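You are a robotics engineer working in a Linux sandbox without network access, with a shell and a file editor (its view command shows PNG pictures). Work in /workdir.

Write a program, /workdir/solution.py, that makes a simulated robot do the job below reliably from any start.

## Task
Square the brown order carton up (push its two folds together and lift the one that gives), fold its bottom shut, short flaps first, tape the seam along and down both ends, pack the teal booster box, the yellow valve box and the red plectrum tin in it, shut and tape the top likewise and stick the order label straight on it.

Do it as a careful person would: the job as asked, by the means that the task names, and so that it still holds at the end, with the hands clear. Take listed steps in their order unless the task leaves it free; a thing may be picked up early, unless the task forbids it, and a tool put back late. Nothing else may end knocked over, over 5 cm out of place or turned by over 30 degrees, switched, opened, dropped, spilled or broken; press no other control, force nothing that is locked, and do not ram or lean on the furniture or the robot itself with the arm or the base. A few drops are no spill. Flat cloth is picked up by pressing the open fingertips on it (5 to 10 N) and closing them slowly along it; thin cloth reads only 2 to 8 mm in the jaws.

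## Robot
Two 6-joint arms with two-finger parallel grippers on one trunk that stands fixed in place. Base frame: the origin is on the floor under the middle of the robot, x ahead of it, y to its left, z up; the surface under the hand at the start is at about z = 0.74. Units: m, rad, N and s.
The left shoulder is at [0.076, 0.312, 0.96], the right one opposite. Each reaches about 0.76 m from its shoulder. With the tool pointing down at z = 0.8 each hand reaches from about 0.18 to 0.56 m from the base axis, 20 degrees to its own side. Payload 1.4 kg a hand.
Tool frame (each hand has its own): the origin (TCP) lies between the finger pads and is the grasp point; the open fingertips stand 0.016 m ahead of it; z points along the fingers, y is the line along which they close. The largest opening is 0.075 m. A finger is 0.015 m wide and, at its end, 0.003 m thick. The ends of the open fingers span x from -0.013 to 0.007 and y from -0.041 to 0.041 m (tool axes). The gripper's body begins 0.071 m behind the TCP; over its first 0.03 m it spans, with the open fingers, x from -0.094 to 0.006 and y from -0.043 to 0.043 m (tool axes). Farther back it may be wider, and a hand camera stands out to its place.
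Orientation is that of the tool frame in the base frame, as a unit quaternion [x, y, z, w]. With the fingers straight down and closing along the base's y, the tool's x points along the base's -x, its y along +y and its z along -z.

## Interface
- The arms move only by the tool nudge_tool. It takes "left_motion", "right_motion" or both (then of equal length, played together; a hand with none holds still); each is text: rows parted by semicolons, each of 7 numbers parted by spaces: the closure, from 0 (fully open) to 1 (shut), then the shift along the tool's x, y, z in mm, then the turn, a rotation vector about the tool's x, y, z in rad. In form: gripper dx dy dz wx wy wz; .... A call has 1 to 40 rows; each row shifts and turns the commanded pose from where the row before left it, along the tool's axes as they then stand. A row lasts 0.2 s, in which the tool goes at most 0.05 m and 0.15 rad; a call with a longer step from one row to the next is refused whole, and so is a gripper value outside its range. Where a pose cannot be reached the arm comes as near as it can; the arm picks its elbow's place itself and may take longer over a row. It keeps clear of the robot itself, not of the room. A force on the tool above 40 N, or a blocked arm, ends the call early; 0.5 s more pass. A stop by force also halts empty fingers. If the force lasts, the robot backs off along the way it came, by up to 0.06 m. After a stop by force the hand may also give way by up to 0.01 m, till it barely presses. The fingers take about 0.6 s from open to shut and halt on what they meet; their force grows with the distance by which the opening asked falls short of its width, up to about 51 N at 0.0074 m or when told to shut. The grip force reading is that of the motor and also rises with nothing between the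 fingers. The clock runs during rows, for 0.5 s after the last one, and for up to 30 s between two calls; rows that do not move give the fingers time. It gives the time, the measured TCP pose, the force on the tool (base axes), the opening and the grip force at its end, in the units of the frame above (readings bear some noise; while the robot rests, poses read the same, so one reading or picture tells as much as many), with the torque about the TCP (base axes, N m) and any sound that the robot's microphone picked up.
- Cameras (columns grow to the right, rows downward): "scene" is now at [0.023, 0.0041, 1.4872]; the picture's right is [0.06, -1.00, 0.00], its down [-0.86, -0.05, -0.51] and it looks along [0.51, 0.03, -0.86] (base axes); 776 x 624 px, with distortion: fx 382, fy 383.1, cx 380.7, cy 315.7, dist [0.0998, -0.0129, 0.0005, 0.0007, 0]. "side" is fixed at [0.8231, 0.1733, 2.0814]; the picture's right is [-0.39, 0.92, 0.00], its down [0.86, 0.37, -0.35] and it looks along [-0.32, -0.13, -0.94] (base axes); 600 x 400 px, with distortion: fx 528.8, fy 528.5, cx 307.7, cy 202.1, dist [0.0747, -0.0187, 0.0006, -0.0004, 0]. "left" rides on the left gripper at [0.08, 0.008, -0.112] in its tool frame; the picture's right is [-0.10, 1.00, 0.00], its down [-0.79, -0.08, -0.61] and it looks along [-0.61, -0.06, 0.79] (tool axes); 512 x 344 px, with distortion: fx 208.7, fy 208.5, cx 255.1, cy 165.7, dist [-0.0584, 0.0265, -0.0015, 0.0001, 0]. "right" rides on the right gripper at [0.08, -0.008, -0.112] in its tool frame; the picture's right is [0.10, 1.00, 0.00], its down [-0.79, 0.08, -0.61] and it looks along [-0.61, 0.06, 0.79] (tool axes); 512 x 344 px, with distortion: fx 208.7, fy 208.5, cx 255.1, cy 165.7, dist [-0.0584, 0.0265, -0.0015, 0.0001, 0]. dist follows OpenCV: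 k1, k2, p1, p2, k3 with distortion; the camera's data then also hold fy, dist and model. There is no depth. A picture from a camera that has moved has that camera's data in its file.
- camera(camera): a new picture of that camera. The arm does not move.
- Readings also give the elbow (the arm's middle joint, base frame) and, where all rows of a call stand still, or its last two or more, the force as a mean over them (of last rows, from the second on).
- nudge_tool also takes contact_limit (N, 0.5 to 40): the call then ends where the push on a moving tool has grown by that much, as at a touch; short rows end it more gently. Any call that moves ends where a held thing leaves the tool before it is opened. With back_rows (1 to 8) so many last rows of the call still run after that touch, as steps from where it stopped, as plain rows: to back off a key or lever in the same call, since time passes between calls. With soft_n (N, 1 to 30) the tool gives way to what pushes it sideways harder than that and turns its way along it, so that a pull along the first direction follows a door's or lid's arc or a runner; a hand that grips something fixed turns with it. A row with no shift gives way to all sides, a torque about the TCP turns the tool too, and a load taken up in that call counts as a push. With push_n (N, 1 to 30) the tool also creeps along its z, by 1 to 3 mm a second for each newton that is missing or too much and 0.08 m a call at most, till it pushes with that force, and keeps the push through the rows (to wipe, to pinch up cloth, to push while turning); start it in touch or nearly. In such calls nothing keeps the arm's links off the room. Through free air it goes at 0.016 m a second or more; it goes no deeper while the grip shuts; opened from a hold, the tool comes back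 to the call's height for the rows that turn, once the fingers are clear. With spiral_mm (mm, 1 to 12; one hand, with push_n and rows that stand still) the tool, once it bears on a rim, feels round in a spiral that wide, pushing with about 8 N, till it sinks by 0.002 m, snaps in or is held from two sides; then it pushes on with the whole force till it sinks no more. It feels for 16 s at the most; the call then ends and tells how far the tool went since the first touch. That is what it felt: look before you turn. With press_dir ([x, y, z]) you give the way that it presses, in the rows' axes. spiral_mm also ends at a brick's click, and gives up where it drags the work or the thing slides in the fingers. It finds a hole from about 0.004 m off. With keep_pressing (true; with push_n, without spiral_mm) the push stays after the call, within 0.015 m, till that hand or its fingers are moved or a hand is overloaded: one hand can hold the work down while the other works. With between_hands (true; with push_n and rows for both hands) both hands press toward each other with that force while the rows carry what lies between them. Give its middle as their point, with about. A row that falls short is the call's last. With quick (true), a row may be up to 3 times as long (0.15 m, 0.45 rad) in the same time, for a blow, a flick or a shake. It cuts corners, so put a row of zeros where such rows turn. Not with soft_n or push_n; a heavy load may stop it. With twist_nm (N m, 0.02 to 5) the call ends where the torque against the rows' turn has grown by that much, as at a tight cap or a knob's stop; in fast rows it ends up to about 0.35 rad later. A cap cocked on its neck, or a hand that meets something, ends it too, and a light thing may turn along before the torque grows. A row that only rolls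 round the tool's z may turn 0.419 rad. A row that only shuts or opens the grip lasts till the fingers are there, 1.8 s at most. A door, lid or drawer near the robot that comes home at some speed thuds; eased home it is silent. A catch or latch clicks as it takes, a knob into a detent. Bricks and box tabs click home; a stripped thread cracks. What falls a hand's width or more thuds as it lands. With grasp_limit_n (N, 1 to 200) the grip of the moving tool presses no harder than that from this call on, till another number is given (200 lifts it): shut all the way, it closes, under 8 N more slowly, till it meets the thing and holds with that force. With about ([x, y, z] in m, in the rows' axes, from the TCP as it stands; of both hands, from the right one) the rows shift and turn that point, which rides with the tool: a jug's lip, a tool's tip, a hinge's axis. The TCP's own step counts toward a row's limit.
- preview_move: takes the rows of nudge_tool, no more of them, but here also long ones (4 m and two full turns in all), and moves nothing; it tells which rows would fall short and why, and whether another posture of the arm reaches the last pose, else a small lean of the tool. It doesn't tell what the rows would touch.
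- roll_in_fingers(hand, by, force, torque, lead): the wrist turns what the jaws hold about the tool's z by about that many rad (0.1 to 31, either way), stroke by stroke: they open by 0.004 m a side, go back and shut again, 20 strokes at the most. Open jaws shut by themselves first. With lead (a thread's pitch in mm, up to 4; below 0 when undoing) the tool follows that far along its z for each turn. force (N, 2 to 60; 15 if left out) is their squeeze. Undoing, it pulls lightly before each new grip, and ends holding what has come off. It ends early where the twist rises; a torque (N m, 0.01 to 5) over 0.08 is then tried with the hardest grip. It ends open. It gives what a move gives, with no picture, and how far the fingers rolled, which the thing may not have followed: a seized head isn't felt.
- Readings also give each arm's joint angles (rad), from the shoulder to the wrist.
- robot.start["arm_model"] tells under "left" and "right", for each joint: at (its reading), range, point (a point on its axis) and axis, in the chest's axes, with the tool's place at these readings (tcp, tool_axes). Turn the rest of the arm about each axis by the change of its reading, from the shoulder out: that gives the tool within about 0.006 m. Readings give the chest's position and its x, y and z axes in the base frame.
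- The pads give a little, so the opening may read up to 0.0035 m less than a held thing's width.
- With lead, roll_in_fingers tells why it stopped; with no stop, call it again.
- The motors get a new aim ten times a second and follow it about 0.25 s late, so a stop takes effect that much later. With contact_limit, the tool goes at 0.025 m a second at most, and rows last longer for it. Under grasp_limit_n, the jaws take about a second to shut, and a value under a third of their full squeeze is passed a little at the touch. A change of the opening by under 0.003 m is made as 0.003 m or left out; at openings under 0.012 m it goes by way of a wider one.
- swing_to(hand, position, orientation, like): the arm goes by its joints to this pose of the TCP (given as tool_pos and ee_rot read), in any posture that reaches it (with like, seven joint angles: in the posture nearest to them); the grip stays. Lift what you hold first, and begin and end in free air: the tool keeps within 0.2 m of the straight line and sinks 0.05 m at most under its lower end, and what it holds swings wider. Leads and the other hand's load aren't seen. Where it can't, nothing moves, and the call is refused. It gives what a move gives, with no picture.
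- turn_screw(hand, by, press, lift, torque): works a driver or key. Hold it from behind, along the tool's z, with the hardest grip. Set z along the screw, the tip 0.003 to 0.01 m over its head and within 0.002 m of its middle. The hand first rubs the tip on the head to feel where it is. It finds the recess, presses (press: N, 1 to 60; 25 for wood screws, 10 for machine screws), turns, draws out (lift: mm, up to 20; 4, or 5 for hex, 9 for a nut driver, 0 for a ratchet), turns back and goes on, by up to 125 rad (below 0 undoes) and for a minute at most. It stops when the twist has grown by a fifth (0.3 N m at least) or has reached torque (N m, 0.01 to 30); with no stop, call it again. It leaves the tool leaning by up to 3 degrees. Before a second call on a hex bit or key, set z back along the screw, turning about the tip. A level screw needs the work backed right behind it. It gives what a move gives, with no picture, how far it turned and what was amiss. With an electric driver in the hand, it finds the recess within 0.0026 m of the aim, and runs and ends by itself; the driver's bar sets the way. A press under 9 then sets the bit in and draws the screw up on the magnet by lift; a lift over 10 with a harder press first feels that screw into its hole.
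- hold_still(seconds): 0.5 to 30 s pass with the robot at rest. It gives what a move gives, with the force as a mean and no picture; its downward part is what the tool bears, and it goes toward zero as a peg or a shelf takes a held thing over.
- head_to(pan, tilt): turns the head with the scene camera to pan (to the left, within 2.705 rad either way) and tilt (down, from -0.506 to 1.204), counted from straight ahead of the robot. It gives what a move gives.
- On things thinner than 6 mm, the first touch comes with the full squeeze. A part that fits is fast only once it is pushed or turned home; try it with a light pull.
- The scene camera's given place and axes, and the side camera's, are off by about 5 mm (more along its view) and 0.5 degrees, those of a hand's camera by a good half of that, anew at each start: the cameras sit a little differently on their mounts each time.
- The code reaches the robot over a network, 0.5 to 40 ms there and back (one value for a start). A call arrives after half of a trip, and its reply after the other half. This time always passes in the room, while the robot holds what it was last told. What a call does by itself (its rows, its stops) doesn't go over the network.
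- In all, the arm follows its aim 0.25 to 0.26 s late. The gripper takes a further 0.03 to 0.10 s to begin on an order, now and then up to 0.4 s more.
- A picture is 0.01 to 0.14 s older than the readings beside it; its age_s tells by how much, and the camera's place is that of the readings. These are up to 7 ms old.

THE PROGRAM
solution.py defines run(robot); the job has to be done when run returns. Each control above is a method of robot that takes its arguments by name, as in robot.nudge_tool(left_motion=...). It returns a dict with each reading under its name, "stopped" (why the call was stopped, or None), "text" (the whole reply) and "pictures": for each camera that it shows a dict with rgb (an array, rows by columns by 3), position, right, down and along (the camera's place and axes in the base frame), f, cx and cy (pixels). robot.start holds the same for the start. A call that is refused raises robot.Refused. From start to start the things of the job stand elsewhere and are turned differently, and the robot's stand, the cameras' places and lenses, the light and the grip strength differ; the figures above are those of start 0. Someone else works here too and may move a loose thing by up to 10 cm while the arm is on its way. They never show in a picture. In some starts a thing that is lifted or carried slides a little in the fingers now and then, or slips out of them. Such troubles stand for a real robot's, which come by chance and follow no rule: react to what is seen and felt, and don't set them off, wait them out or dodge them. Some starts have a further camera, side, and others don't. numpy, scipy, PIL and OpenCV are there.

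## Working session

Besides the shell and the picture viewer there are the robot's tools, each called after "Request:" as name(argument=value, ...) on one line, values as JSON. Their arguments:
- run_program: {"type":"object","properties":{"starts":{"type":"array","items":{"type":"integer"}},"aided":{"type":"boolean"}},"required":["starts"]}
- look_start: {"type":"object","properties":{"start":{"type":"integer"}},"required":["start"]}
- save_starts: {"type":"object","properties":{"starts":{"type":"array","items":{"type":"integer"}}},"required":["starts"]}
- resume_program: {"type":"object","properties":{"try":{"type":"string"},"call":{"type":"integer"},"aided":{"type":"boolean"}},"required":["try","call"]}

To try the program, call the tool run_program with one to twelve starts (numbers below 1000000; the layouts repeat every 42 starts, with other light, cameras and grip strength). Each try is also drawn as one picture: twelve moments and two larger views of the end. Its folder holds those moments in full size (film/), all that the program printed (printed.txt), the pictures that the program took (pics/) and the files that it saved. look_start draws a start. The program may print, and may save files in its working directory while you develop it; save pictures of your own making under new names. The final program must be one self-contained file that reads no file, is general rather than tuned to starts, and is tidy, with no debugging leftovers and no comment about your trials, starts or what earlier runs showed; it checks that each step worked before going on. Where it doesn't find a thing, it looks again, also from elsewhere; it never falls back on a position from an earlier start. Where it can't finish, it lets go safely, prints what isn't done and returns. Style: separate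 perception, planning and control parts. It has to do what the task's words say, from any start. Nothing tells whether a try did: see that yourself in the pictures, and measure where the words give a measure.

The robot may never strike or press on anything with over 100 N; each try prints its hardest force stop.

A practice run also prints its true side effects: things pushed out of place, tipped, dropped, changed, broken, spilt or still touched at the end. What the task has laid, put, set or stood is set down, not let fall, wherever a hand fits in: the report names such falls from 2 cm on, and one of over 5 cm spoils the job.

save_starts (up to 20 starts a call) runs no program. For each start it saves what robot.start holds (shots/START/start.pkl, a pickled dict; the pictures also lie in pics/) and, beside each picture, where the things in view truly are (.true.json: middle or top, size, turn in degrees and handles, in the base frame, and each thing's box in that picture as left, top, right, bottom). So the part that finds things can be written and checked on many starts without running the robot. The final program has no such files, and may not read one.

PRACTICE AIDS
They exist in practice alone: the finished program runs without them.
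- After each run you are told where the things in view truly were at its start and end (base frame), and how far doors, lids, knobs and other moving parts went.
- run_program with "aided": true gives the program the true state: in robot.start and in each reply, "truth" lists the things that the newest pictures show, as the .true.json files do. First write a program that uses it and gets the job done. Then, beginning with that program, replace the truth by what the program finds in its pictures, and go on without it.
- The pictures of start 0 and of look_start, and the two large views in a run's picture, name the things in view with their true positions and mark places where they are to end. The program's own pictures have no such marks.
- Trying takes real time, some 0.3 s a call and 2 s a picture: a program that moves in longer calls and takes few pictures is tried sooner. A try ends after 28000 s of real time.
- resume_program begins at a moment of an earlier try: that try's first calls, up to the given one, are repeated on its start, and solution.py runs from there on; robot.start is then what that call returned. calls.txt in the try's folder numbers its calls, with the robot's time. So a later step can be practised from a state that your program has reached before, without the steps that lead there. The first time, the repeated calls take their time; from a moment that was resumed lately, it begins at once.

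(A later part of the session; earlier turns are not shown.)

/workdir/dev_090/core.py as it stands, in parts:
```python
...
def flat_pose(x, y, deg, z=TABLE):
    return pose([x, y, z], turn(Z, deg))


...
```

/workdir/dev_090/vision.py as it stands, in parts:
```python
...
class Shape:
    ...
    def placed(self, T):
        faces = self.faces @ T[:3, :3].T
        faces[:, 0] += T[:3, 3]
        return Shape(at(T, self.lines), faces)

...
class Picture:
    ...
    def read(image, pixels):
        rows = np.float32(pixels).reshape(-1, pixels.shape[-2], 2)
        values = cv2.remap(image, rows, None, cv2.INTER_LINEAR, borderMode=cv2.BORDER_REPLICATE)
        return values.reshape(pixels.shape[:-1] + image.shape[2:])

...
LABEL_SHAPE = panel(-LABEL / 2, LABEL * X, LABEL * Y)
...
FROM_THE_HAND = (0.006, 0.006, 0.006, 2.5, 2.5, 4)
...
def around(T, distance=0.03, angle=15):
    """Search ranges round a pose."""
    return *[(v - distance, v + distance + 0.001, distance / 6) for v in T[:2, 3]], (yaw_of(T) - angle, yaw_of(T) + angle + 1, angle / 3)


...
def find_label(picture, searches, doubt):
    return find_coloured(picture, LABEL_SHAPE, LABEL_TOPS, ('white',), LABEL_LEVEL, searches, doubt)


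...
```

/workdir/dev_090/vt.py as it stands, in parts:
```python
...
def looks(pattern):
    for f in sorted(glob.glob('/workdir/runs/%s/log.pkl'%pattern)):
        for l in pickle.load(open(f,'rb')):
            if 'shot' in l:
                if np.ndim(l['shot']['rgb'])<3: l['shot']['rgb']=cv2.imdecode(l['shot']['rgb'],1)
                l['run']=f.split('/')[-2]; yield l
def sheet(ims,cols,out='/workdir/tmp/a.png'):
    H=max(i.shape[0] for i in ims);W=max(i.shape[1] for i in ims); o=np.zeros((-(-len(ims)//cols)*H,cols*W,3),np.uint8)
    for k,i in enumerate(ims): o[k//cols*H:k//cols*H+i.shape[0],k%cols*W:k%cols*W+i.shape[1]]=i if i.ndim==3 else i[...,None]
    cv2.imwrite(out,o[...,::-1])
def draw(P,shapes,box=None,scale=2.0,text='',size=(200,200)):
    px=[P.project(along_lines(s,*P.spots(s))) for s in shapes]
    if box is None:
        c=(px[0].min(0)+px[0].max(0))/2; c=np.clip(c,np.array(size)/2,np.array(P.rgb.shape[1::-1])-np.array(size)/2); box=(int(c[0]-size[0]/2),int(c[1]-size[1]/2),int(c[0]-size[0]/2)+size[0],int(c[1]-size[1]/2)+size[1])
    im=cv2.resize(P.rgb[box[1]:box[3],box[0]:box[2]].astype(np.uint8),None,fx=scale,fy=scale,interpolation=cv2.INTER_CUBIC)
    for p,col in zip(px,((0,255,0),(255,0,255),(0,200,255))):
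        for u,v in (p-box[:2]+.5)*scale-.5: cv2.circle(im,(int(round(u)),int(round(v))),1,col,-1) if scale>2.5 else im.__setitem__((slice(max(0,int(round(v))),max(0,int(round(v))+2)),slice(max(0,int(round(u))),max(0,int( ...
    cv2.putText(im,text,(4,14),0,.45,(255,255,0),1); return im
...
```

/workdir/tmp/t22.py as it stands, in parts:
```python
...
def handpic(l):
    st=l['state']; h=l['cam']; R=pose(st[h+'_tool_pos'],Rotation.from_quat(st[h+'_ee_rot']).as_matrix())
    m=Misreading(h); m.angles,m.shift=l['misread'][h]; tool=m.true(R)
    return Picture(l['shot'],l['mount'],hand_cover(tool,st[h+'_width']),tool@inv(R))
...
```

```bash
cd /workdir; cat dev/things.py; sed -n '/^class Labelling/,$p' dev/moves.py; sed -n 286,326p dev/steps.py
```

```text
# ======================================================================================
# The things of the job
# ======================================================================================
# The carton's frame lies on the table, x along the long walls. Its origin is under the middle of the
# carton, or of the lower long wall while the carton is still flat or lies as a tube.
LENGTH, WIDTH, HEIGHT, FLAP, BOARD = 0.22, 0.15, 0.10, 0.075, 0.0035
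END, FLANK = LENGTH / 2 + BOARD, WIDTH / 2 + BOARD         # from the middle to the outer faces
BOTTOM_UP, UPRIGHT = 0.1775, 0.105                         # height of the upper long flaps' hinges
FLOOR = 0.008                                              # height of the upright carton's floor

# The gun's frame is in the middle of its handle, x towards its head, z up while it lies on the table.
GUN_LEVEL, GUN_WEIGHT = TABLE + 0.029, 4.0
GUN_BALANCE, GUN_BUTT = np.array([0.11, 0.01, 0.0]), np.array([-0.06, 0.0, 0.0])
ROLL, ROLL_RADIUS = np.array([0.1295, 0.026, 0.0]), 0.0535
ROLLER, ROLLER_RADIUS = np.array([0.2355, -0.0335, 0.0]), 0.012
TAILS = {BOTTOM_UP: 0.055, UPRIGHT: 0.04}                  # of tape down each end wall: the two tapes must not meet

# Items and label have their frames in their middles, x along their length (away from the robot, for the label).
ITEMS = {'red plectrum tin': np.array([0.085, 0.052, 0.022]),
         'teal booster box': np.array([0.105, 0.055, 0.042]),
         'yellow valve box': np.array([0.100, 0.040, 0.040])}
TRAY_LEVEL = TABLE + 0.004
LABEL, LABEL_LEVEL = np.array([0.114, 0.076, 0.0]), TABLE + 0.075
CLEAR = TABLE + BOTTOM_UP + FLAP + 0.02                    # nothing of the job stands this high
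class Labelling:
    """The right hand pinches the end of the label that stands out from its feeder, peels it upward and lays it on the
    carton far end first. The left hand presses it on."""
    BITE, FREE = 0.01, 0.102                                         # of the label in the jaws, and ahead of them
    PEEL = ((0.002, 0.015, 30), (0.008, 0.035, 40), (0.018, 0.06, 45), (0.03, 0.09, 45), (0.03, 0.13, 35))
    MIDDLE = np.array([0.0, -0.028, UPRIGHT + BOARD / 2])

    def __init__(self, label, C, roll=1, swivel=0):
        self.label, self.C, self.roll, self.swivel = label, C, roll, swivel

    def _grip(self, frame, place, pitch):
        R = turn(Y, pitch - 27) @ turn(Z, self.swivel) @ axes(cos(27) * X - sin(27) * Z, x=self.roll * Y)
        return touch(at(frame, place), frame[:3, :3] @ R).T

    def pinch(self, ahead=0.0, up=0.0, pitch=27):
        return self._grip(self.label, (self.BITE - LABEL[0] / 2 + ahead, 0, up), pitch)

    def way_to_pinch(self):
        T = self.pinch()
        return [shifted(T, up * Z - back * T[:3, 2]) for back, up in ((0.05, 0.07), (0.04, 0), (0, 0))]

    def peeling(self):
        """The hand tilts with the label, as far as its reach allows."""
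        options = ([self.pinch(ahead, up, deg) for deg in range(pitch, 21, -4)] for ahead, up, pitch in self.PEEL)
        return [next((T for T in poses if leeway('right', T) > 0.15), poses[-1]) for poses in options]

    def lay(self, slope, up=0.0, back=0.0):
        far_end = self.MIDDLE + LABEL[0] / 2 * X
        return self._grip(self.C, far_end + self.FREE * (sin(slope) * Z - cos(slope) * X) + (-back, 0, up), 30)

    def way_out(self):
        return [self.lay(4, 0.012, 0.04), shifted(self.lay(4, 0.07, 0.04), -0.07 * Y)]

    def press(self, along, force=0.0, up=0.0):
        R = eased('left', at(self.C, self.MIDDLE + [[-0.05, 0, 0], [0.05, 0, 0.05]]), pointing(direction(self.C, heading(-70)), 38), axis=Z)
        return touch(at(self.C, self.MIDDLE + (along, 0, up)), R, -force * Z)

    def cost(self):
        way = self.way_to_pinch()
        margin = min(leeway('right', T) for T in way + [self.pinch(0.03, 0.09), self.lay(42, 0.02), self.lay(4, back=0.04)])
        gap = min(gap_to_carton(balls_of(T), self.C, UPRIGHT + BOARD) for T in way)
        between_arms = gap_between_arms(self.press(0.01).T, self.way_out()[0])
        return 3 * (lack(margin, wanted=0.15) + lack(gap) + 2 * lack(between_arms, wanted=0.06)) + (self.swivel / 15) ** 2


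def plan_labelling(room, label, C, movable=True):
    """How to take the label, and where the carton has to stand to be out of that hand's way and within its reach."""
    spots = [flat_pose(x, y, deg) for x in np.arange(0.34, 0.55, 0.02) for y in np.arange(-0.12, 0.17, 0.02) for deg in range(-40, 31, 10)]
    best, least = None, np.inf
    for price, spot in sorted(((moving_cost(room, C, spot), spot) for spot in [C] + spots * movable), key=lambda pair: pair[0]):
        if price >= least:
            break
        for roll, swivel in itertools.product((1, -1), (0, -12, 12, -24, 24)):
            plan = Labelling(label, spot, roll, swivel)
            total = price + plan.cost() if price + (swivel / 15) ** 2 < least else np.inf
            if total < least:
                best, least = plan, total
    return best
        arms.both([plan.both(90, off=0.005), plan.both(70, off=0.05)], step=0.015)
        arms.move(**plan.clear())
        self.withdraw()
        self.look_at_carton()
        slid = self.carton[:3, 3] - plan.C[:3, 3]
        self.unyielding = [h for h, out in ENDS.items() if slid @ direction(plan.C, out) < -0.025]
        check(not self.unyielding, 'a short flap pushed the carton along')
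        self.turn_carton(self.spot, 0.015, 5)
        check(min(self.flaps['ends'].values()) > 55, 'a short flap did not stay folded')

    def fold_long_flaps(self):
        """What jams a long flap is a short one that has sprung up."""
        if self.jammed and max(self.flaps['flanks'].values()) < 40:
            self.jammed = False
            self.fold_short_flaps()
        for hand in ('right', 'left'):
            self.slide_carton(self.spot, 0.04, 12)
            if self.flaps['flanks'][hand] < 40:
                self.fold_long_flap(hand)
                self.look_at_carton()
                check(self.flaps['flanks'][hand] > 40, 'a long flap did not stay folded')

    def feel_walls(self, plan):
        """The fingertips are not quite where they are read: clasping the carton tells by how much."""
        self.arms.both([plan.walls(off=0.02)], step=0.02)
        self.arms.both([plan.walls(4, off=-0.006)], step=0.008, rest=2)
        for hand in HANDS:
            plan.play[hand] += self.arms.miss(hand) @ plan.inward[hand] + 0.006
        say('play', *plan.play.values())

    def fold_long_flap(self, hand):
        arms, plan = self.arms, LongFlap(self.carton, self.level, hand, self.flaps['flanks'][other_hand(hand)])
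        arms.opening.update(plan.openings)
        self.approach_carton(**plan.clear())
        self.feel_walls(plan)
        arms.both(plan.way_in(), step=0.012)
        shift = 0.0
        for angle, force in plan.PUSHES:
            arms.both([plan.goals(angle, force, shift=shift)], step=0.008, rest=1)
            shift = arms.miss(plan.other) @ plan.inward[hand]
            fpeek(angle, plan)
```

```bash
cd /workdir; cat dev/vt.py | head -50; grep -n "def find_coloured" -A32 dev/vision.py; grep -n "def find_label" -A12 dev/vision.py; grep -n "LABEL_SHAPE\|LABEL_TOPS\|FEEDER" dev/*.py | grep -v "^dev/x\|^dev/lib" | cut -c1-220; grep misreading runs/090_start33/detail.txt; grep -c . runs/090_start29/detail.txt; grep -A4 'label_at_hand' runs/090_start29/detail.txt | head
```

```text
import sys,json,glob,pickle,time
exec(''.join(open('/workdir/dev/'+f+'.py').read() for f in ('core','things','vision')))
np.set_printoptions(precision=3,suppress=True,linewidth=200)
def alltruth(s):
    T={}
    for f in glob.glob('/workdir/shots/%d/pics/*.true.json'%s): T.update({t['name'].replace('brown order carton','C'):t for t in list(json.load(open(f)).values())[-1]})
    return T
def shot(s,cam='scene'): return pickle.load(open('/workdir/shots/%d/start.pkl'%s,'rb'))['pictures'][cam]
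def looks(pattern):
    for f in sorted(glob.glob('/workdir/runs/%s/log.pkl'%pattern)):
        for l in pickle.load(open(f,'rb')):
            if 'shot' in l:
                if np.ndim(l['shot']['rgb'])<3: l['shot']['rgb']=cv2.imdecode(l['shot']['rgb'],1)
                l['run']=f.split('/')[-2]; yield l
def sheet(ims,cols,out='/workdir/tmp/a.png'):
    H=max(i.shape[0] for i in ims);W=max(i.shape[1] for i in ims); o=np.zeros((-(-len(ims)//cols)*H,cols*W,3),np.uint8)
    for k,i in enumerate(ims): o[k//cols*H:k//cols*H+i.shape[0],k%cols*W:k%cols*W+i.shape[1]]=i if i.ndim==3 else i[...,None]
    cv2.imwrite(out,o[...,::-1])
def draw(P,shapes,box=None,scale=2.0,text='',size=(200,200)):
    px=[P.project(along_lines(s,*P.spots(s))) for s in shapes]
    if box is None:
        c=(px[0].min(0)+px[0].max(0))/2; c=np.clip(c,np.array(size)/2,np.array(P.rgb.shape[1::-1])-np.array(size)/2); box=(int(c[0]-size[0]/2),int(c[1]-size[1]/2),int(c[0]-size[0]/2)+size[0],int(c[1]-size[1]/2)+size[1])
    im=cv2.resize(P.rgb[box[1]:box[3],box[0]:box[2]].astype(np.uint8),None,fx=scale,fy=scale,interpolation=cv2.INTER_CUBIC)
    for p,col in zip(px,((0,255,0),(255,0,255),(0,200,255))):
        for u,v in (p-box[:2]+.5)*scale-.5: cv2.circle(im,(int(round(u)),int(round(v))),1,col,-1) if scale>2.5 else im.__setitem__((slice(max(0,int(round(v))),max(0,int(round(v))+2)),slice(max(0,int(round(u))),max(0,int(round(u))+2))),col)
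    cv2.putText(im,text,(4,14),0,.45,(255,255,0),1); return im
from PIL import Image
def runpic(p):
    f=glob.glob('/workdir/runs/'+p)[0]; d=json.load(open(f.replace('.png','.json'))); d['rgb']=np.array(Image.open(f).convert('RGB')); return d
def toolof(sh,hand):
    C=Picture(sh).camera; s=1 if hand=='left' else -1
    M=pose([.08,.008*s,-.112],np.column_stack([[-.10*s,1,0],[-.79,-.08*s,-.61],[-.61,-.06*s,.79]])); M[:3,:3]=Rotation.from_matrix(M[:3,:3]).as_matrix()
    return C@inv(M)
NOTES=[]
def note(*a): NOTES.append(a)
import os
def pics(run,cam='scene'):
    d='/workdir/runs/'+run
    ts=[float(c.split()[1]) for c in open(d+'/calls.txt') if c[0].isdigit() and c.split()[3]=='camera']
    fs=sorted([f for f in glob.glob(d+'/pics/*.png') if not os.path.basename(f).startswith('000_')],key=lambda f:int(os.path.basename(f).split('_')[0]))
    return [(t,f) for t,f in zip(ts,fs) if cam in f]
def load(f):
    j=json.load(open(f[:-3]+'json')); j['rgb']=cv2.imread(f)[...,::-1].copy(); return j
def picture_at(run,t):
    P=pics(run); return Picture(load([f for tt,f in P if tt>=t][0]),find_mount(Picture(load(P[0][1]))))
447:def find_coloured(picture, shape, tops, outline, level, searches, doubt, least=0.45):
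448-    """The pose of a thing, first by the colours of its top, then by its outline. Each search gives the ranges of x, y
449-    and yaw; a later one has to find a clearly better match."""
450-    patches, match, found = [(picture.colour(name), points) for name, points in tops], least, None
451-    for ranges in searches:
452-        with contextlib.suppress(Failed):
453-            T = picture.adjust(shape, picture.search(patches, level, *ranges), doubt, picture.colour(*outline))
454-            note(picture.share(patches, T))
455-            if picture.share(patches, T) > match:
456-                match, found = picture.share(patches, T) + 0.15, T
457-    check(found is not None, 'the thing is not there')
458-    return flat_pose(*found[:2, 3], yaw_of(found), found[2, 3])
459-
460-
461-def find_gun(picture, searches, doubt):
462-    return find_coloured(picture, GUN, GUN_TOPS, ('red', 'orange'), GUN_LEVEL, searches, doubt)
463-
464-
465-def find_label(picture, searches, doubt):
466-    return find_coloured(picture, LABEL_SHAPE, LABEL_TOPS, ('white',), LABEL_LEVEL, searches, doubt)
467-
468-
469-def find_item(name, picture, searches, doubt, least=0.3):
470-    """Its print takes up much of its face."""
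471-    colour, shape, level = name.split()[0], block(ITEMS[name]), TRAY_LEVEL + ITEMS[name][2] / 2
472-    return find_coloured(picture, shape, [(colour, shape.surface(0.014))], (colour, 'white'), level, searches, doubt, least)
473-
474-
475-def find_table_edge(picture):
476-    """How far ahead the table begins."""
477-    xs = np.arange(0.14, 0.42, 0.002)
478-    light = np.log(picture.sample(picture.rgb, level_grid(xs, np.arange(-0.45, 0.25, 0.004), TABLE))[..., 0] + 10)
479-    return xs[last_step(light)] - 0.004
465:def find_label(picture, searches, doubt):
466-    return find_coloured(picture, LABEL_SHAPE, LABEL_TOPS, ('white',), LABEL_LEVEL, searches, doubt)
467-
468-
469-def find_item(name, picture, searches, doubt, least=0.3):
470-    """Its print takes up much of its face."""
471-    colour, shape, level = name.split()[0], block(ITEMS[name]), TRAY_LEVEL + ITEMS[name][2] / 2
472-    return find_coloured(picture, shape, [(colour, shape.surface(0.014))], (colour, 'white'), level, searches, doubt, least)
473-
474-
475-def find_table_edge(picture):
476-    """How far ahead the table begins."""
477-    xs = np.arange(0.14, 0.42, 0.002)
dev/eyes.py:168:        note(picture.share([(picture.colour('white'), LABEL_SHAPE.surface(0.01))], label))
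dev/eyes.py:169:        return picture.share([(picture.colour('white'), LABEL_SHAPE.surface(0.01))], label) < 0
dev/eyes.py:175:            picture, LABEL_SHAPE, LABEL_TOPS[:1], ('white',), level, [around(C, 0.07, 45)], FROM_THE_HEAD))
dev/plan.py:9:FEEDER_OUTLINE = np.array([[x, y, 0] for x in np.linspace(-0.057, 0.085, 8) for y in np.linspace(-0.06, 0.06, 7)])
dev/steps.py:79:        self.room = self.eyes.room(self.gun).plus(at(self.eyes.label(), FEEDER_OUTLINE))
dev/vision.py:432:LABEL_SHAPE = panel(-LABEL / 2, LABEL * X, LABEL * Y)
dev/vision.py:433:LABEL_TOPS = (('white', LABEL_SHAPE.surface(0.01)),
dev/vision.py:466:    return find_coloured(picture, LABEL_SHAPE, LABEL_TOPS, ('white',), LABEL_LEVEL, searches, doubt)
   > misreading 48.0 left 0.683 [ 0.3 -0.7  0.8  1.9 -2.5 -2.7] [4. 6. 6.] [5. 0. 2.]
   > misreading 92.4 right 0.602 [-2.2  0.1 -0.1  0.3 -2.7  3.5] [-9.  5.  7.] [ 2. -0.  0.]
270
   > label_at_hand 1097.4 [ 660 -215  816] 10 err [-2 -2  1] -1 0.998 0.998 0.997
   pinch 1105.0 [0.388, -0.093, 0.792] 150.0 90 bb=90 bt=90 fb=90 ft=90 lb=90 lt=91 lw=87 miss [-4 -2  2] [ 7 -2 12] F [ 1  1 -2] [ 0  1 -1]
   width 0.0
   > label_is_gone 1110.7 True -0.963
      teal booster box [-27.  34.  27.] 0 3 [0.743, 0.791]
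```

```bash
cd /workdir; cat > tmp/t30.py <<'E'
exec(open('/workdir/tmp/t22.py').read().split("if __name__")[0])
ims=[]
for run in ('090_start33','090_start38','086_start22','090_start29'):
  L=[l for l in looks(run) if l['what']=='label_at_hand']
  for l in L[:2]:
    P=handpic(l); e=l['args'][0]; t=l['truth'].get('order label')
    f=find_label(P,[around(e,.018,9),around(e,.12,45)],FROM_THE_HAND)
    sh=[LABEL_SHAPE.placed(f)]
    if t: sh.append(LABEL_SHAPE.placed(flat_pose(*t['centre'][:2],t['yaw']+90,t['centre'][2])))
    ims.append(draw(P,sh,box=(60,0,460,344),scale=.8,text=run))
sheet(ims,4)
E
python3 tmp/t30.py; sed -n 425,446p dev/vision.py; grep -n "def adjust" -A34 dev/vision.py
```

```text
    return np.median(warmth[:, :2].mean(1) - warmth[:, 2:].mean(1)) > 0.08


TAPE_ROLL = drum(ROLL, ROLL_RADIUS, 0.048) + Shape(loop(ring(ROLL + 0.025 * Z, 0.0375)))
GUN = block((0.122, 0.021, 0.032)).placed(pose(0.003 * X)) + TAPE_ROLL + drum(ROLLER, ROLLER_RADIUS, 0.048)
GUN_TOPS = (('red', level_grid(np.arange(-0.05, 0.06, 0.01), (-0.006, 0.006), 0.016).reshape(-1, 3)),
            ('red', np.vstack([ring(ROLL + 0.025 * Z, radius, 12) for radius in (0.012, 0.03)])), ('orange', ring(ROLL + 0.024 * Z, 0.046)))
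LABEL_SHAPE = panel(-LABEL / 2, LABEL * X, LABEL * Y)
LABEL_TOPS = (('white', LABEL_SHAPE.surface(0.01)),
              ('dark', np.array([[x, y, -0.002] for x in np.arange(-0.02, 0.07, 0.01) for y in (-0.045, 0.045)]
                                + [[0.066, y, -0.002] for y in np.arange(-0.04, 0.041, 0.01)])))
FROM_THE_HEAD = (0.005, 0.005, 0.0005, 0.1, 0.1, 4)         # doubt about the pose of a thing that lies level
FROM_THE_HAND = (0.006, 0.006, 0.006, 2.5, 2.5, 4)
ON_THE_TRAY = (0.006, 0.006, 0.001, 1, 1, 4)
ANYWHERE = ((0.2, 0.85, 0.012), (-0.6, 0.48, 0.012))


def around(T, distance=0.03, angle=15):
    """Search ranges round a pose."""
    return *[(v - distance, v + distance + 0.001, distance / 6) for v in T[:2, 3]], (yaw_of(T) - angle, yaw_of(T) + angle + 1, angle / 3)


200:    def adjust(self, shape, T, spread, likeness=None, windows=(4, 2.5, 1.5, 1, 0.7)):
201-        """The pose near this one at which the shape's edges lie on the picture's. The spread is in m and degrees."""
202-        return T @ small_pose(*self.fit(lambda *error: shape.placed(T @ small_pose(*error)), np.zeros(6), spread, windows, likeness))
203-
204-    def colour(self, *names):
205-        """From -1 to 1, how much each pixel looks like one of these. Print is smoothed over."""
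206-        light, red, yellow = self.soft.transpose(2, 0, 1)
207-        light = light - np.percentile(light, 70)
208-        limits = {'red': [(red, 0.48, 0.12), (red - 1.5 * yellow, 0.05, 0.12)], 'teal': [(-red, 0.2, 0.12)],
209-                  'yellow': [(yellow - 2 * red, 0.3, 0.15), (yellow, 0.75, 0.15)],
210-                  'orange': [(red, 0.36, 0.06), (yellow, 0.58, 0.08), (2.5 * red - yellow, 0.0, 0.1)],
211-                  'white': [(light, -0.3, 0.15), (-yellow, -0.27, 0.06)], 'dark': [(-light, 0.45, 0.15), (-yellow, -0.22, 0.06)]}
212-        likeness = np.float32(np.max([np.min([above(*limit) for limit in limits[name]], axis=0) for name in names], axis=0))
213-        return cv2.morphologyEx(likeness, cv2.MORPH_CLOSE, cv2.getStructuringElement(cv2.MORPH_ELLIPSE, (7, 7)))
214-
215-
216-FINE = 0.25                                                  # pixels between samples across an edge
217-
218-
219-def fit_edges(views, start, spread, windows):
220-    """The numbers, about so far from the given ones, for which each view's shape has its edges on its picture's."""
221-    start, spread = np.array(start, float), np.array(spread, float)
222-    change, nudges = np.zeros(len(start)), np.eye(len(start) + 1, len(start), -1) * 0.01
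223-    for window in windows:
224-        offsets, more = np.arange(-3.5 * window, 3.5 * window, FINE), np.zeros(len(start))
225-        moves, clear = map(np.vstack, zip(*(picture.pulls([shape_of(*start + (change + d) * spread) for d in nudges], offsets, likeness)
226-                                            for picture, shape_of, likeness in views)))
227-        slope = moves / 0.01
228-        for _ in range(12):
229-            pull = clear * np.exp(-0.5 * ((offsets - (slope @ more)[:, None]) / window) ** 2)
230-            weight = 1 / (pull.sum(1) + 0.15) / (2 * window) ** 2
231-            more = np.linalg.solve((slope.T * weight * pull.sum(1)) @ slope + np.eye(len(start)),
232-                                   slope.T @ (weight * (pull @ offsets)) - change)
233-        change += more
234-    return start + change * spread
```

View /workdir/tmp/a.png

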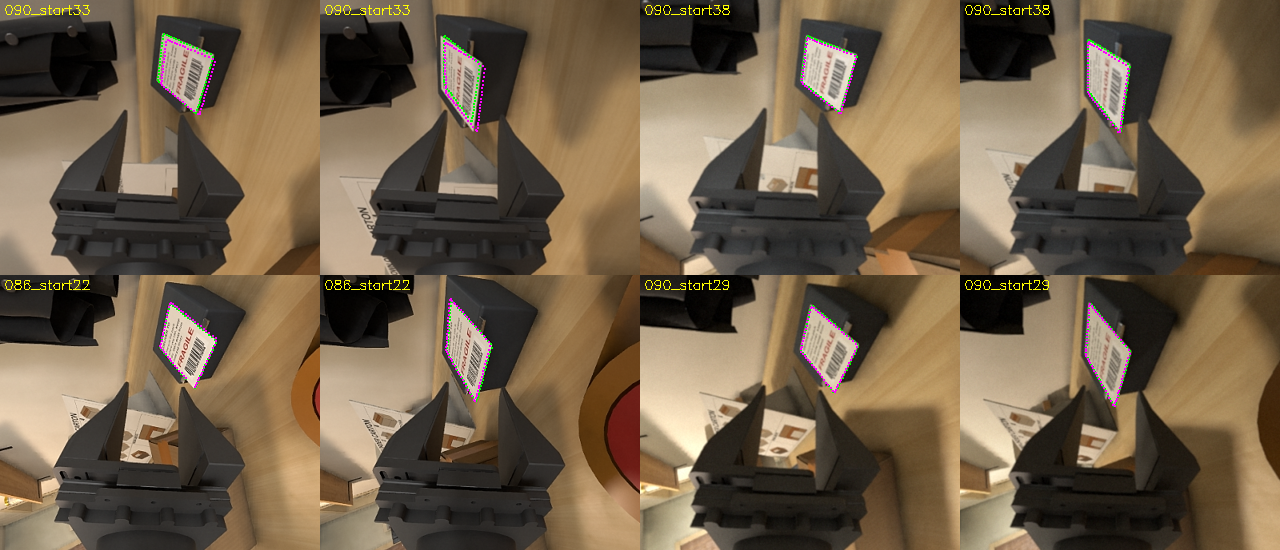

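```bash
cd /workdir; for s in 29 30; do grep -B4 -A5 RETRY runs/090_start$s/detail.txt | cut -c1-200; echo; done; for s in 32 34 37; do sed -n '/^1:/,/^2:/p' runs/090_start$s/detail.txt | cut -c1-200 | grep -v '^   > '; echo; done
```

```text
   > item 686.9 [520 301 755] -90 err [2 1 0] 0 0.856
   packing [ 0.391 -0.017] -23.0038 25 (np.int64(-1), np.int64(24), np.int64(0)) 0.0069
   packing [ 0.391 -0.017] -23.0024 25 (np.int64(-1), np.int64(24), np.int64(0)) 0.0069
   > item_at_hand 704.6 [481 314 753] -89 err [14  2 -2] -2 0.245 0.346 0.347
   RETRY 704.6 the red plectrum tin was moved
   > item 714.5 [435 322 755] -87 err [0 2 0] -1 0.83
   packing [ 0.391 -0.017] -23.0515 25 (np.int64(-1), np.int64(24), np.int64(0)) 0.0069
   packing [ 0.391 -0.017] -23.0279 25 (np.int64(-1), np.int64(24), np.int64(0)) 0.0069
   > item_at_hand 731.7 [433 324 754] -87 err [-2  4 -1] -1 0.465 0.479 0.465
   red plectrum tin width 0.0512 tilt 25 (np.int64(-1), np.int64(24), np.int64(0)) [ 0.001 -0.003  0.002]

   > item 751.7 [574 269 755] -94 err [3 1 0] -3 0.968
   packing [ 0.422 -0.023] -12.2999 25 (np.int64(-1), np.int64(21), np.int64(0)) 0.2162
   packing [ 0.422 -0.023] -12.2362 25 (np.int64(-1), np.int64(24), np.int64(-3)) 0.3069
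   > item_at_hand 768.0 [505 273 754] -97 err [ 9  8 -1] 2 -0.95 0.448 0.447
   RETRY 768.0 the red plectrum tin was moved
   > carton 777.7 [423 -23] -12 0 3 3 0 err [ 3 -1] -0.1 90  sup 0.84
   > item 777.7 [493 266 755] -101 err [0 1 0] -1 0.924
   packing [ 0.423 -0.023] -12.104 25 (np.int64(-1), np.int64(24), np.int64(0)) 0.0069
   > carton 777.7 [422 -23] -12 0 0 3 0 err [ 4 -1] -0.2 90  sup 0.85
   packing [ 0.422 -0.023] -12.1607 25 (np.int64(-1), np.int64(24), np.int64(0)) 0.0069

1:squaring the carton up 92.0 real 276
   too high -0.0006
   2 148.0 miss [ -7 -31   4] [ 3 38 11] F [0 0 1] [0 0 1]
   rise 0.0017 span 0.2994
   RETRY 148.0 the fingertip slipped over the fold
   too high 0.0019
   too high 0.0005
   2 196.1 miss [ -4 -28   5] [-2 37 14] F [ 0 -1  0] [1 1 0]
   rise 0.0001 span 0.3031
   RETRY 196.1 the fingertip slipped over the fold
   too high 0.0016
   too high 0.0018
   too high 0.0013
   2 249.3 miss [-1  4  1] [ 3 14  7] F [  0 -10  -7] [0 6 1]
   8 250.4 miss [-1  3  1] [ 2 15  2] F [  0 -14  -7] [ 0 10  0]
   8 252.0 miss [-1 -1  2] [ 3 19  4] F [  0 -23  -6] [ 0 20  1]
   16 253.3 miss [-1 -1  1] [ 5 17  7] F [  0 -20  -6] [-1 18 -2]
   25 254.7 miss [-1  1  1] [ 5 14  6] F [  0 -16  -6] [-1 13 -3]
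   35 256.2 miss [-1  2  1] [ 5 13  7] F [  0 -14  -7] [ 0 12 -4]
   rise -0.0024 span 0.3565 shrunk 0.0131
   50 258.0 miss [-1  2  1] [ 4 19 14] F [  0 -13  -7] [ 0  9 -4]
   65 259.8 miss [-1  3  1] [ 3 24 15] F [  0 -10  -7] [ 0  5 -4]
   80 261.5 miss [-2  3  1] [ 1 19  9] F [ 0 -8 -7] [-1  3 -4]
   straddle 262.9 miss [-1  5  1] [ 3 16 29] F [ 0 -5 -7] [ 1  3 -8]
   shift 0.01
   over 271.4 miss [1 0 7] [ 7  8 18] F [ 0  0 -2] [  0   3 -11]
2:standing the carton on end 288.6 real 664

1:squaring the carton up 94.9 real 287
   too high -0.003
   too high -0.0018
   too high 0.0007
   2 157.3 miss [  3 -27   5] [-2 39 11] F [ 0 -1  0] [0 1 0]
   rise 0.004 span 0.3023
   RETRY 157.3 the fingertip slipped over the fold
   too high -0.0024
   too high -0.0006
   2 207.5 miss [ 1 -2  1] [-2  6  0] F [ 0 -8 -4] [0 7 0]
   8 208.6 miss [ -3 -50  14] [-3 61 17] F [0 0 1] [1 0 2]
   rise 0.003 span 0.2558
   RETRY 208.6 the fingertip slipped over the fold
   too high -0.001
   2 257.8 miss [ 1 -3  1] [-1  5  0] F [ 0 -8 -4] [0 7 1]
   8 258.9 miss [ 0 -4  2] [-3  7  1] F [  0 -12  -4] [ 0 12  0]
   8 260.5 miss [ 0 -7  2] [-2 11  4] F [  0 -21  -3] [ 0 22 -1]
   16 261.9 miss [ 0 -6  2] [-2 10  5] F [  0 -19  -3] [ 0 19 -3]
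   25 263.2 miss [ 0 -5  2] [-2  9  5] F [  0 -14  -4] [ 0 14 -3]
   35 264.8 miss [ 1 -4  1] [-2  9  7] F [  0 -12  -4] [ 0 12 -4]
   rise 0.0005 span 0.3574 shrunk 0.0152
   50 266.5 miss [ 1 -4  1] [-2 19 17] F [  0 -11  -4] [ 1 10 -5]
   65 268.3 miss [ 1 -3  1] [-2 25 15] F [ 0 -9 -4] [ 1  5 -3]
   80 270.1 miss [ 1 -5  1] [-1 20  8] F [ 0 -6 -4] [ 0  3 -4]
   straddle 271.6 miss [ 2 -3  1] [-1 11 30] F [ 0 -3 -5] [ 1  5 -9]
   shift 0.02
   over 280.3 miss [ 0  0 -4] [ 5  4 19] F [0 1 2] [  0   3 -12]
2:standing the carton on end 297.1 real 708

1:squaring the carton up 94.6 real 260
   too high -0.0009
  ! 152.7 stopped in row 4 (left hand): the force on the tool passed its limit at 40 N (the readings are from after the stop); the commanded pose is now the measured one
   RETRY 152.7 stopped in row 4 (left hand): the force on the tool passed its limit at 40 N (the readings are from after the stop); the commanded pose is now the measured one
   too high 0.0017
   too high 0.0014
   too high 0.0003
   2 185.7 miss [-5  8  1] [ 2 16  3] F [  1 -11  -8] [0 5 2]
   8 186.9 miss [-5  7  1] [-2 17  1] F [  1 -16  -8] [ 0 10  0]
   8 188.6 miss [-5  4  1] [-3 20  4] F [  1 -25  -7] [ 0 20  0]
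   16 190.1 miss [-5  4  1] [-1 19  5] F [  1 -22  -7] [-1 17 -2]
   25 191.5 miss [-5  5  1] [-1 17  6] F [  1 -17  -7] [ 0 13 -3]
   35 193.1 miss [-5  6  1] [-1 16  8] F [  1 -15  -7] [ 0 11 -3]
   rise -0.0022 span 0.3582 shrunk 0.0141
   50 194.9 miss [-5  6  1] [-1 23 17] F [  1 -14  -7] [ 0  8 -5]
   65 196.7 miss [-5  6  0] [-2 31 18] F [  1 -11  -7] [ 0  3 -4]
   80 198.5 miss [-5  7  0] [-3 25 11] F [ 1 -9 -7] [ 0  2 -4]
   straddle 200.0 miss [-4  8  0] [-2 16 30] F [ 1 -6 -7] [ 1  4 -9]
   shift 0.01
   over 208.6 miss [0 0 0] [ 3 15 20] F [0 0 1] [  0   1 -10]
2:standing the carton on end 226.0 real 518
```

```bash
cd /workdir; sed -n '/^class Squaring/,/^def standing_up/p' dev/moves.py
```

```text
class Squaring:
    """Raises the flat carton to a tube: the left tip stands against the left fold, the right hand takes the other.
    The carton only gives if the line of the push runs through both creases, so each fold is met by a fingertip's edge."""
    START = ((2, 8), (8, 13))                                       # degrees, N
    RAISE = ((50, 12), (65, 10), (80, 8))
    FLAT = 18                                                       # degrees, up to which it counts as flat
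    AWAY = 0.03                                                     # from the right fold, where the hand comes down
    STOP = NAIL - 0.003 * Y

    def __init__(self, C, force):
        self.C, self.along = C, C[:3, 0]
        self.give = ((8, force), (16, force - 3), (25, 15), (35, 13))
        self.left = eased('left', [self.left_fold() + up * Z for up in (0, 0.025)], leaning(self.along, 27))

    @staticmethod
    def opening(angle):
        return float(np.interp(angle, (35, 80), (JAWS, 0.05)))

    def pad(self, angle):
        return NAIL - self.opening(angle) / 2 * Y - np.interp(angle, (16, 50), (0, 0.004)) * Z

    def right(self, angle):
        lean = np.interp(angle, (2, 12, 35, 65), (20, 15, 16, 30))
        return eased('right', [self.corner(a) + 0.03 * Z for a in (0, angle)], leaning(self.along, -lean))

    def left_fold(self):
        return at(self.C, (-LENGTH / 2, 0, 0))

    def corner(self, angle):
        return at(self.C, (LENGTH / 2 + WIDTH * cos(angle), 0, BOARD + WIDTH * sin(angle)))

    def stop(self, push=0.0, press=0.0, back=0.0, up=0.0):
        return touch(self.left_fold() - back * self.along + up * Z, self.left, push * self.along - press * Z, self.STOP)

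    def beside(self, angle, back, up, press=0.0):
        return touch(self.corner(angle) + back * self.along + up * Z, self.right(angle), -press * Z, self.pad(angle))

    def push(self, angle, force, rise):
        line = unit(self.corner(angle) - self.left_fold() - BOARD * Z)
        return {'left': self.stop(force * line @ self.along, 4),
                'right': touch(self.corner(angle) + rise * Z, self.right(angle), -force * line, self.pad(angle))}

    def straddle(self, angle, press=0.0, torque=0.4):
        """The right hand astride the upper right corner, one tip on the top and one on the wall."""
        up, over = cos(angle) * self.along + sin(angle) * Z, cos(angle) * Z - sin(angle) * self.along
        pitch, outer = max(55, angle / 2), NAIL - self.opening(angle) / 2 * Y
        below = self.opening(angle) * cos(pitch) / sin(angle)
        place = self.corner(angle) - below * up - BOARD * over
        R = eased('right', place, leaning(self.along, pitch - 90), outer, margin=0.15)
        return Goal(pose(place - R @ outer, R), torque / (WIDTH - below / 2) * over - press * Z)


def standing_up(tube, end, done, lift, bend=25):
```

```bash
cd /workdir; for r in runs/08[3-6]_start* runs/090_start*; do echo $(basename $r) $(sed -n '/^1:/,/^2:/p' $r/detail.txt | grep -E 'rise|too high|RETRY' | sed -E 's/RETRY [0-9.]+ (.{22}).*/<\1>/; s/too high/h/; s/span [0-9.]+//' | tr '\n' ' '); done; sed -n '/^11:/,/^12:/p' runs/090_start37/detail.txt | cut -c1-210
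```

```text
083_start1 h -0.0042 h -0.0014 h 0.0014 h -0.0002 rise 0.0009 <the fingertip slipped > h -0.0054 h 0.0001 rise -0.0056 shrunk 0.0134
083_start10 h -0.0041 h -0.0008 rise -0.002 shrunk -0.0002 <the flat carton does n> h -0.004 h -0.0017 h -0.0003 rise -0.0003 shrunk 0.017
083_start17 h 0.0008 rise -0.0022 shrunk 0.0137
083_start2 h 0.0019 h 0.0004 rise 0.0055 <the fingertip slipped > h 0.0045 h -0.0002 rise 0.0046 <the fingertip slipped > h 0.0032 h 0.0012 rise 0.0031 <the fingertip slipped > h 0.0037 h -0.0004 rise -0.001 shrunk 0.0166
083_start20 h -0.0023 h 0.0013 rise -0.0021 shrunk 0.0139
083_start28 h -0.0006 rise 0.004 <the fingertip slipped > h -0.0006 rise 0.0002 shrunk 0.0147
083_start3 h 0.0016 h 0.0011 rise -0.0012 shrunk 0.0146
083_start31 h -0.0011 rise -0.0024 shrunk 0.0137
083_start41 h -0.0011 rise -0.0011 shrunk 0.0137
083_start5 h -0.0001 rise -0.002 shrunk 0.0142
083_start7 h 0.0026 h -0.0001 rise -0.0027 shrunk 0.0142
083_start8 h 0.0019 h 0.0002 rise -0.0023 shrunk 0.0159
084_start10
084_start11
084_start12
084_start13
084_start17
084_start20
084_start31
084_start4
084_start41
084_start6
084_start8
084_start9
085_start10 h -0.0043 h -0.0004 rise -0.0021 shrunk 0.0157
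085_start11 h -0.0 rise -0.0027 shrunk 0.0147
085_start12 h 0.001 rise 0.0026 <the fingertip slipped > h 0.0036 h 0.0015 h 0.0008 rise -0.001 shrunk 0.013
085_start13 h -0.005 h -0.0016 h 0.0016 h 0.0008 rise -0.0001 shrunk 0.0135
085_start17 h 0.0019 h 0.0002 rise -0.0007 shrunk 0.0133
085_start20 h -0.0022 h 0.0002 rise -0.0025 shrunk 0.014
085_start31 h -0.0054 h 0.0014 h 0.0013 rise -0.0001 shrunk 0.0127
085_start4 h -0.0035 h -0.0004 rise -0.0015 shrunk 0.0003 <the flat carton does n> h -0.0037 h -0.0004 rise 0.0001 shrunk 0.0166
085_start41 h -0.0009 rise -0.0026 shrunk 0.014
085_start6 h 0.0013 rise -0.0004 shrunk 0.0144
085_start8 h 0.0026 h 0.0029 h 0.0002 rise -0.0022 shrunk 0.0135
085_start9 h -0.0012 rise -0.0012 shrunk 0.0146
086_start0 h 0.0008 rise -0.0034 shrunk 0.0148
086_start10 h -0.004 h -0.0005 rise -0.0021 shrunk 0.0155
086_start14 h -0.0008 rise -0.0024 shrunk 0.0149
086_start15 h -0.0 rise -0.0007 shrunk 0.0157
086_start16 h -0.0001 rise -0.0019 shrunk 0.0146
086_start18 h -0.0032 h -0.0009 rise 0.0023 shrunk 0.0153
086_start19 h -0.0012 rise 0.0002 shrunk 0.0145
086_start21 h 0.0025 h 0.0011 rise -0.0 shrunk 0.0144
086_start22 h 0.0019 h 0.001 rise 0.0083 <the fingertip slipped > h 0.0005 rise -0.0011 shrunk 0.0148
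086_start23 h -0.0022 h -0.0011 rise -0.0014 shrunk -0.0006 <the flat carton does n> h -0.0035 h 0.0003 rise 0.0001 shrunk 0.0142
086_start24 h -0.0028 h -0.0016 h 0.0009 rise -0.0028 shrunk 0.0151
086_start41 h 0.0016 h -0.0009 rise -0.0021 shrunk 0.0137
090_start25 h -0.0002 rise -0.0029 shrunk 0.0142
090_start26 h 0.0008 rise -0.0023 shrunk 0.0148
090_start27 h -0.0039 h -0.001 rise -0.0027 shrunk 0.0157
090_start29 h -0.0029 h 0.0007 rise -0.0013 shrunk 0.014
090_start30 h -0.0007 rise -0.001 shrunk 0.0139
090_start32 h -0.0006 rise 0.0017 <the fingertip slipped > h 0.0019 h 0.0005 rise 0.0001 <the fingertip slipped > h 0.0016 h 0.0018 h 0.0013 rise -0.0024 shrunk 0.0131
090_start33 h -0.0029 h -0.0005 rise 0.006 shrunk 0.0137
090_start34 h -0.003 h -0.0018 h 0.0007 rise 0.004 <the fingertip slipped > h -0.0024 h -0.0006 rise 0.003 <the fingertip slipped > h -0.001 rise 0.0005 shrunk 0.0152
090_start35 h -0.0002 rise -0.0018 shrunk 0.0127
090_start36 h -0.0021 h 0.0013 h 0.0012 rise -0.0002 shrunk 0.0141
090_start37 h -0.0009 <stopped in row 4 (left> h 0.0017 h 0.0014 h 0.0003 rise -0.0022 shrunk 0.0141
090_start38 h 0.0021 h 0.0007 rise -0.0016 shrunk 0.0143
11:folding the long flaps of the top 892.1 real 1989
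   play -0.0015 0.0078
   8 911.5 L [-59  60  -3] [-7  0  1] [ 1 -6 -3] R [-30 -60  60] [-5  3  5] [ 1  6 -1]
   18 912.7 L [-59  60  -3] [-7  0  1] [ 1 -7 -3] R [-31 -52  58] [-6  1  4] [ 1  9 -3]
   30 914.0 L [-59  60  -3] [-7  0  1] [ 1 -7 -3] R [-32 -40  53] [-7  1  2] [ 2  9 -5]
   42 915.2 L [-59  60  -3] [-7  0  1] [ 1 -6 -3] R [-33 -29  46] [-8  3  2] [ 1  5 -5]
   55 916.6 L [-59  60  -3] [-7  0  1] [ 1 -5 -3] R [-34 -22  37] [-9  3  3] [ 1  6 -8]
   70 918.0 L [-59  61  -3] [-7  1  1] [ 1 -4 -3] R [-34 -13  23] [-9  5  3] [ 2  3 -9]
   82 919.2 L [-59  61  -4] [-7  1  1] [ 1 -3 -3] R [-35 -10  11] [-10   6   2] [ 2  2 -9]
   90 920.2 L [-59  62  -4] [-7  2  1] [ 1 -2 -3] R [-34 -11   0] [-9  5 -2] [  1   0 -10]
   > carton 939.6 [415  -2] -26 84 90 0 51 err [3 0] -0.1 90  sup 0.78
   play -0.0025 0.0044
   8 962.3 L [-2 72 53] [-2 -1 -1] [ 0 -5  0] R [ -3 -20   3] [-3  7  1] [ 1  3 -8]
   18 963.3 L [-3 69 53] [-3 -2 -2] [ 1 -6 -2] R [ -3 -20   3] [-3  7  1] [ 1  3 -8]
   30 964.6 L [-3 63 39] [ -3   4 -12] [ 1 -7 -2] R [ -5 -24   1] [-5  4 -1] [ 1  4 -8]
   42 965.8 L [ 1 63 26] [  1  17 -17] [  0 -10  -4] R [ -5 -24   1] [-5  3 -1] [ 1  4 -8]
   55 967.0 L [ 4 69 14] [  4  31 -19] [  1 -11  -5] R [ -5 -25   1] [-5  3 -1] [ 1  4 -8]
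   RETRY 970.7 a long flap is stuck
   > carton 980.0 [407  -9] -25 84 90 12 51 err [2 0] 0.5 90 ft=53 sup 0.78
   > carton 980.0 [407  -9] -26 84 90 12 51 err [2 0] 0.5 90 ft=53 sup 0.78
   play -0.0042 0.0056
   8 1002.0 L [-5 70 50] [-5 -5 -4] [ 1 -4  0] R [ -3 -20   2] [-3  6  1] [ 0  3 -8]
   18 1003.0 L [-5 68 50] [-5 -3 -5] [ 2 -6 -2] R [ -3 -20   2] [-3  7  1] [ 1  3 -8]
   30 1004.2 L [-3 63 40] [ -3   3 -11] [ 1 -7 -2] R [ -4 -22   1] [-4  4 -1] [ 1  4 -8]
   42 1005.4 L [-4 56 33] [ -4   8 -11] [ 2 -8 -4] R [ -4 -23   1] [-4  4 -1] [ 1  4 -8]
   55 1006.6 L [-4 47 24] [-4  7 -9] [ 1 -7 -6] R [ -4 -23   1] [-4  4 -1] [ 1  3 -8]
   70 1008.0 L [-5 39 10] [ -5   5 -10] [ 0 -4 -5] R [ -4 -23   0] [-4  3 -1] [ 1  2 -8]
   82 1009.4 L [-5 38  0] [-5  6 -9] [ 0 -3 -7] R [ -4 -23   0] [-4  3 -2] [ 0  1 -8]
   90 1010.4 L [-5 39 -1] [-5  7 -3] [  1  -3 -12] R [ -4 -24   0] [-4  3 -2] [ 0  1 -8]
   > carton 1029.8 [410 -11] -27 99 90 54 54 err [ 3 -2] -0.1 90  sup 0.8
12:taping the top 1029.8 real 2261
```

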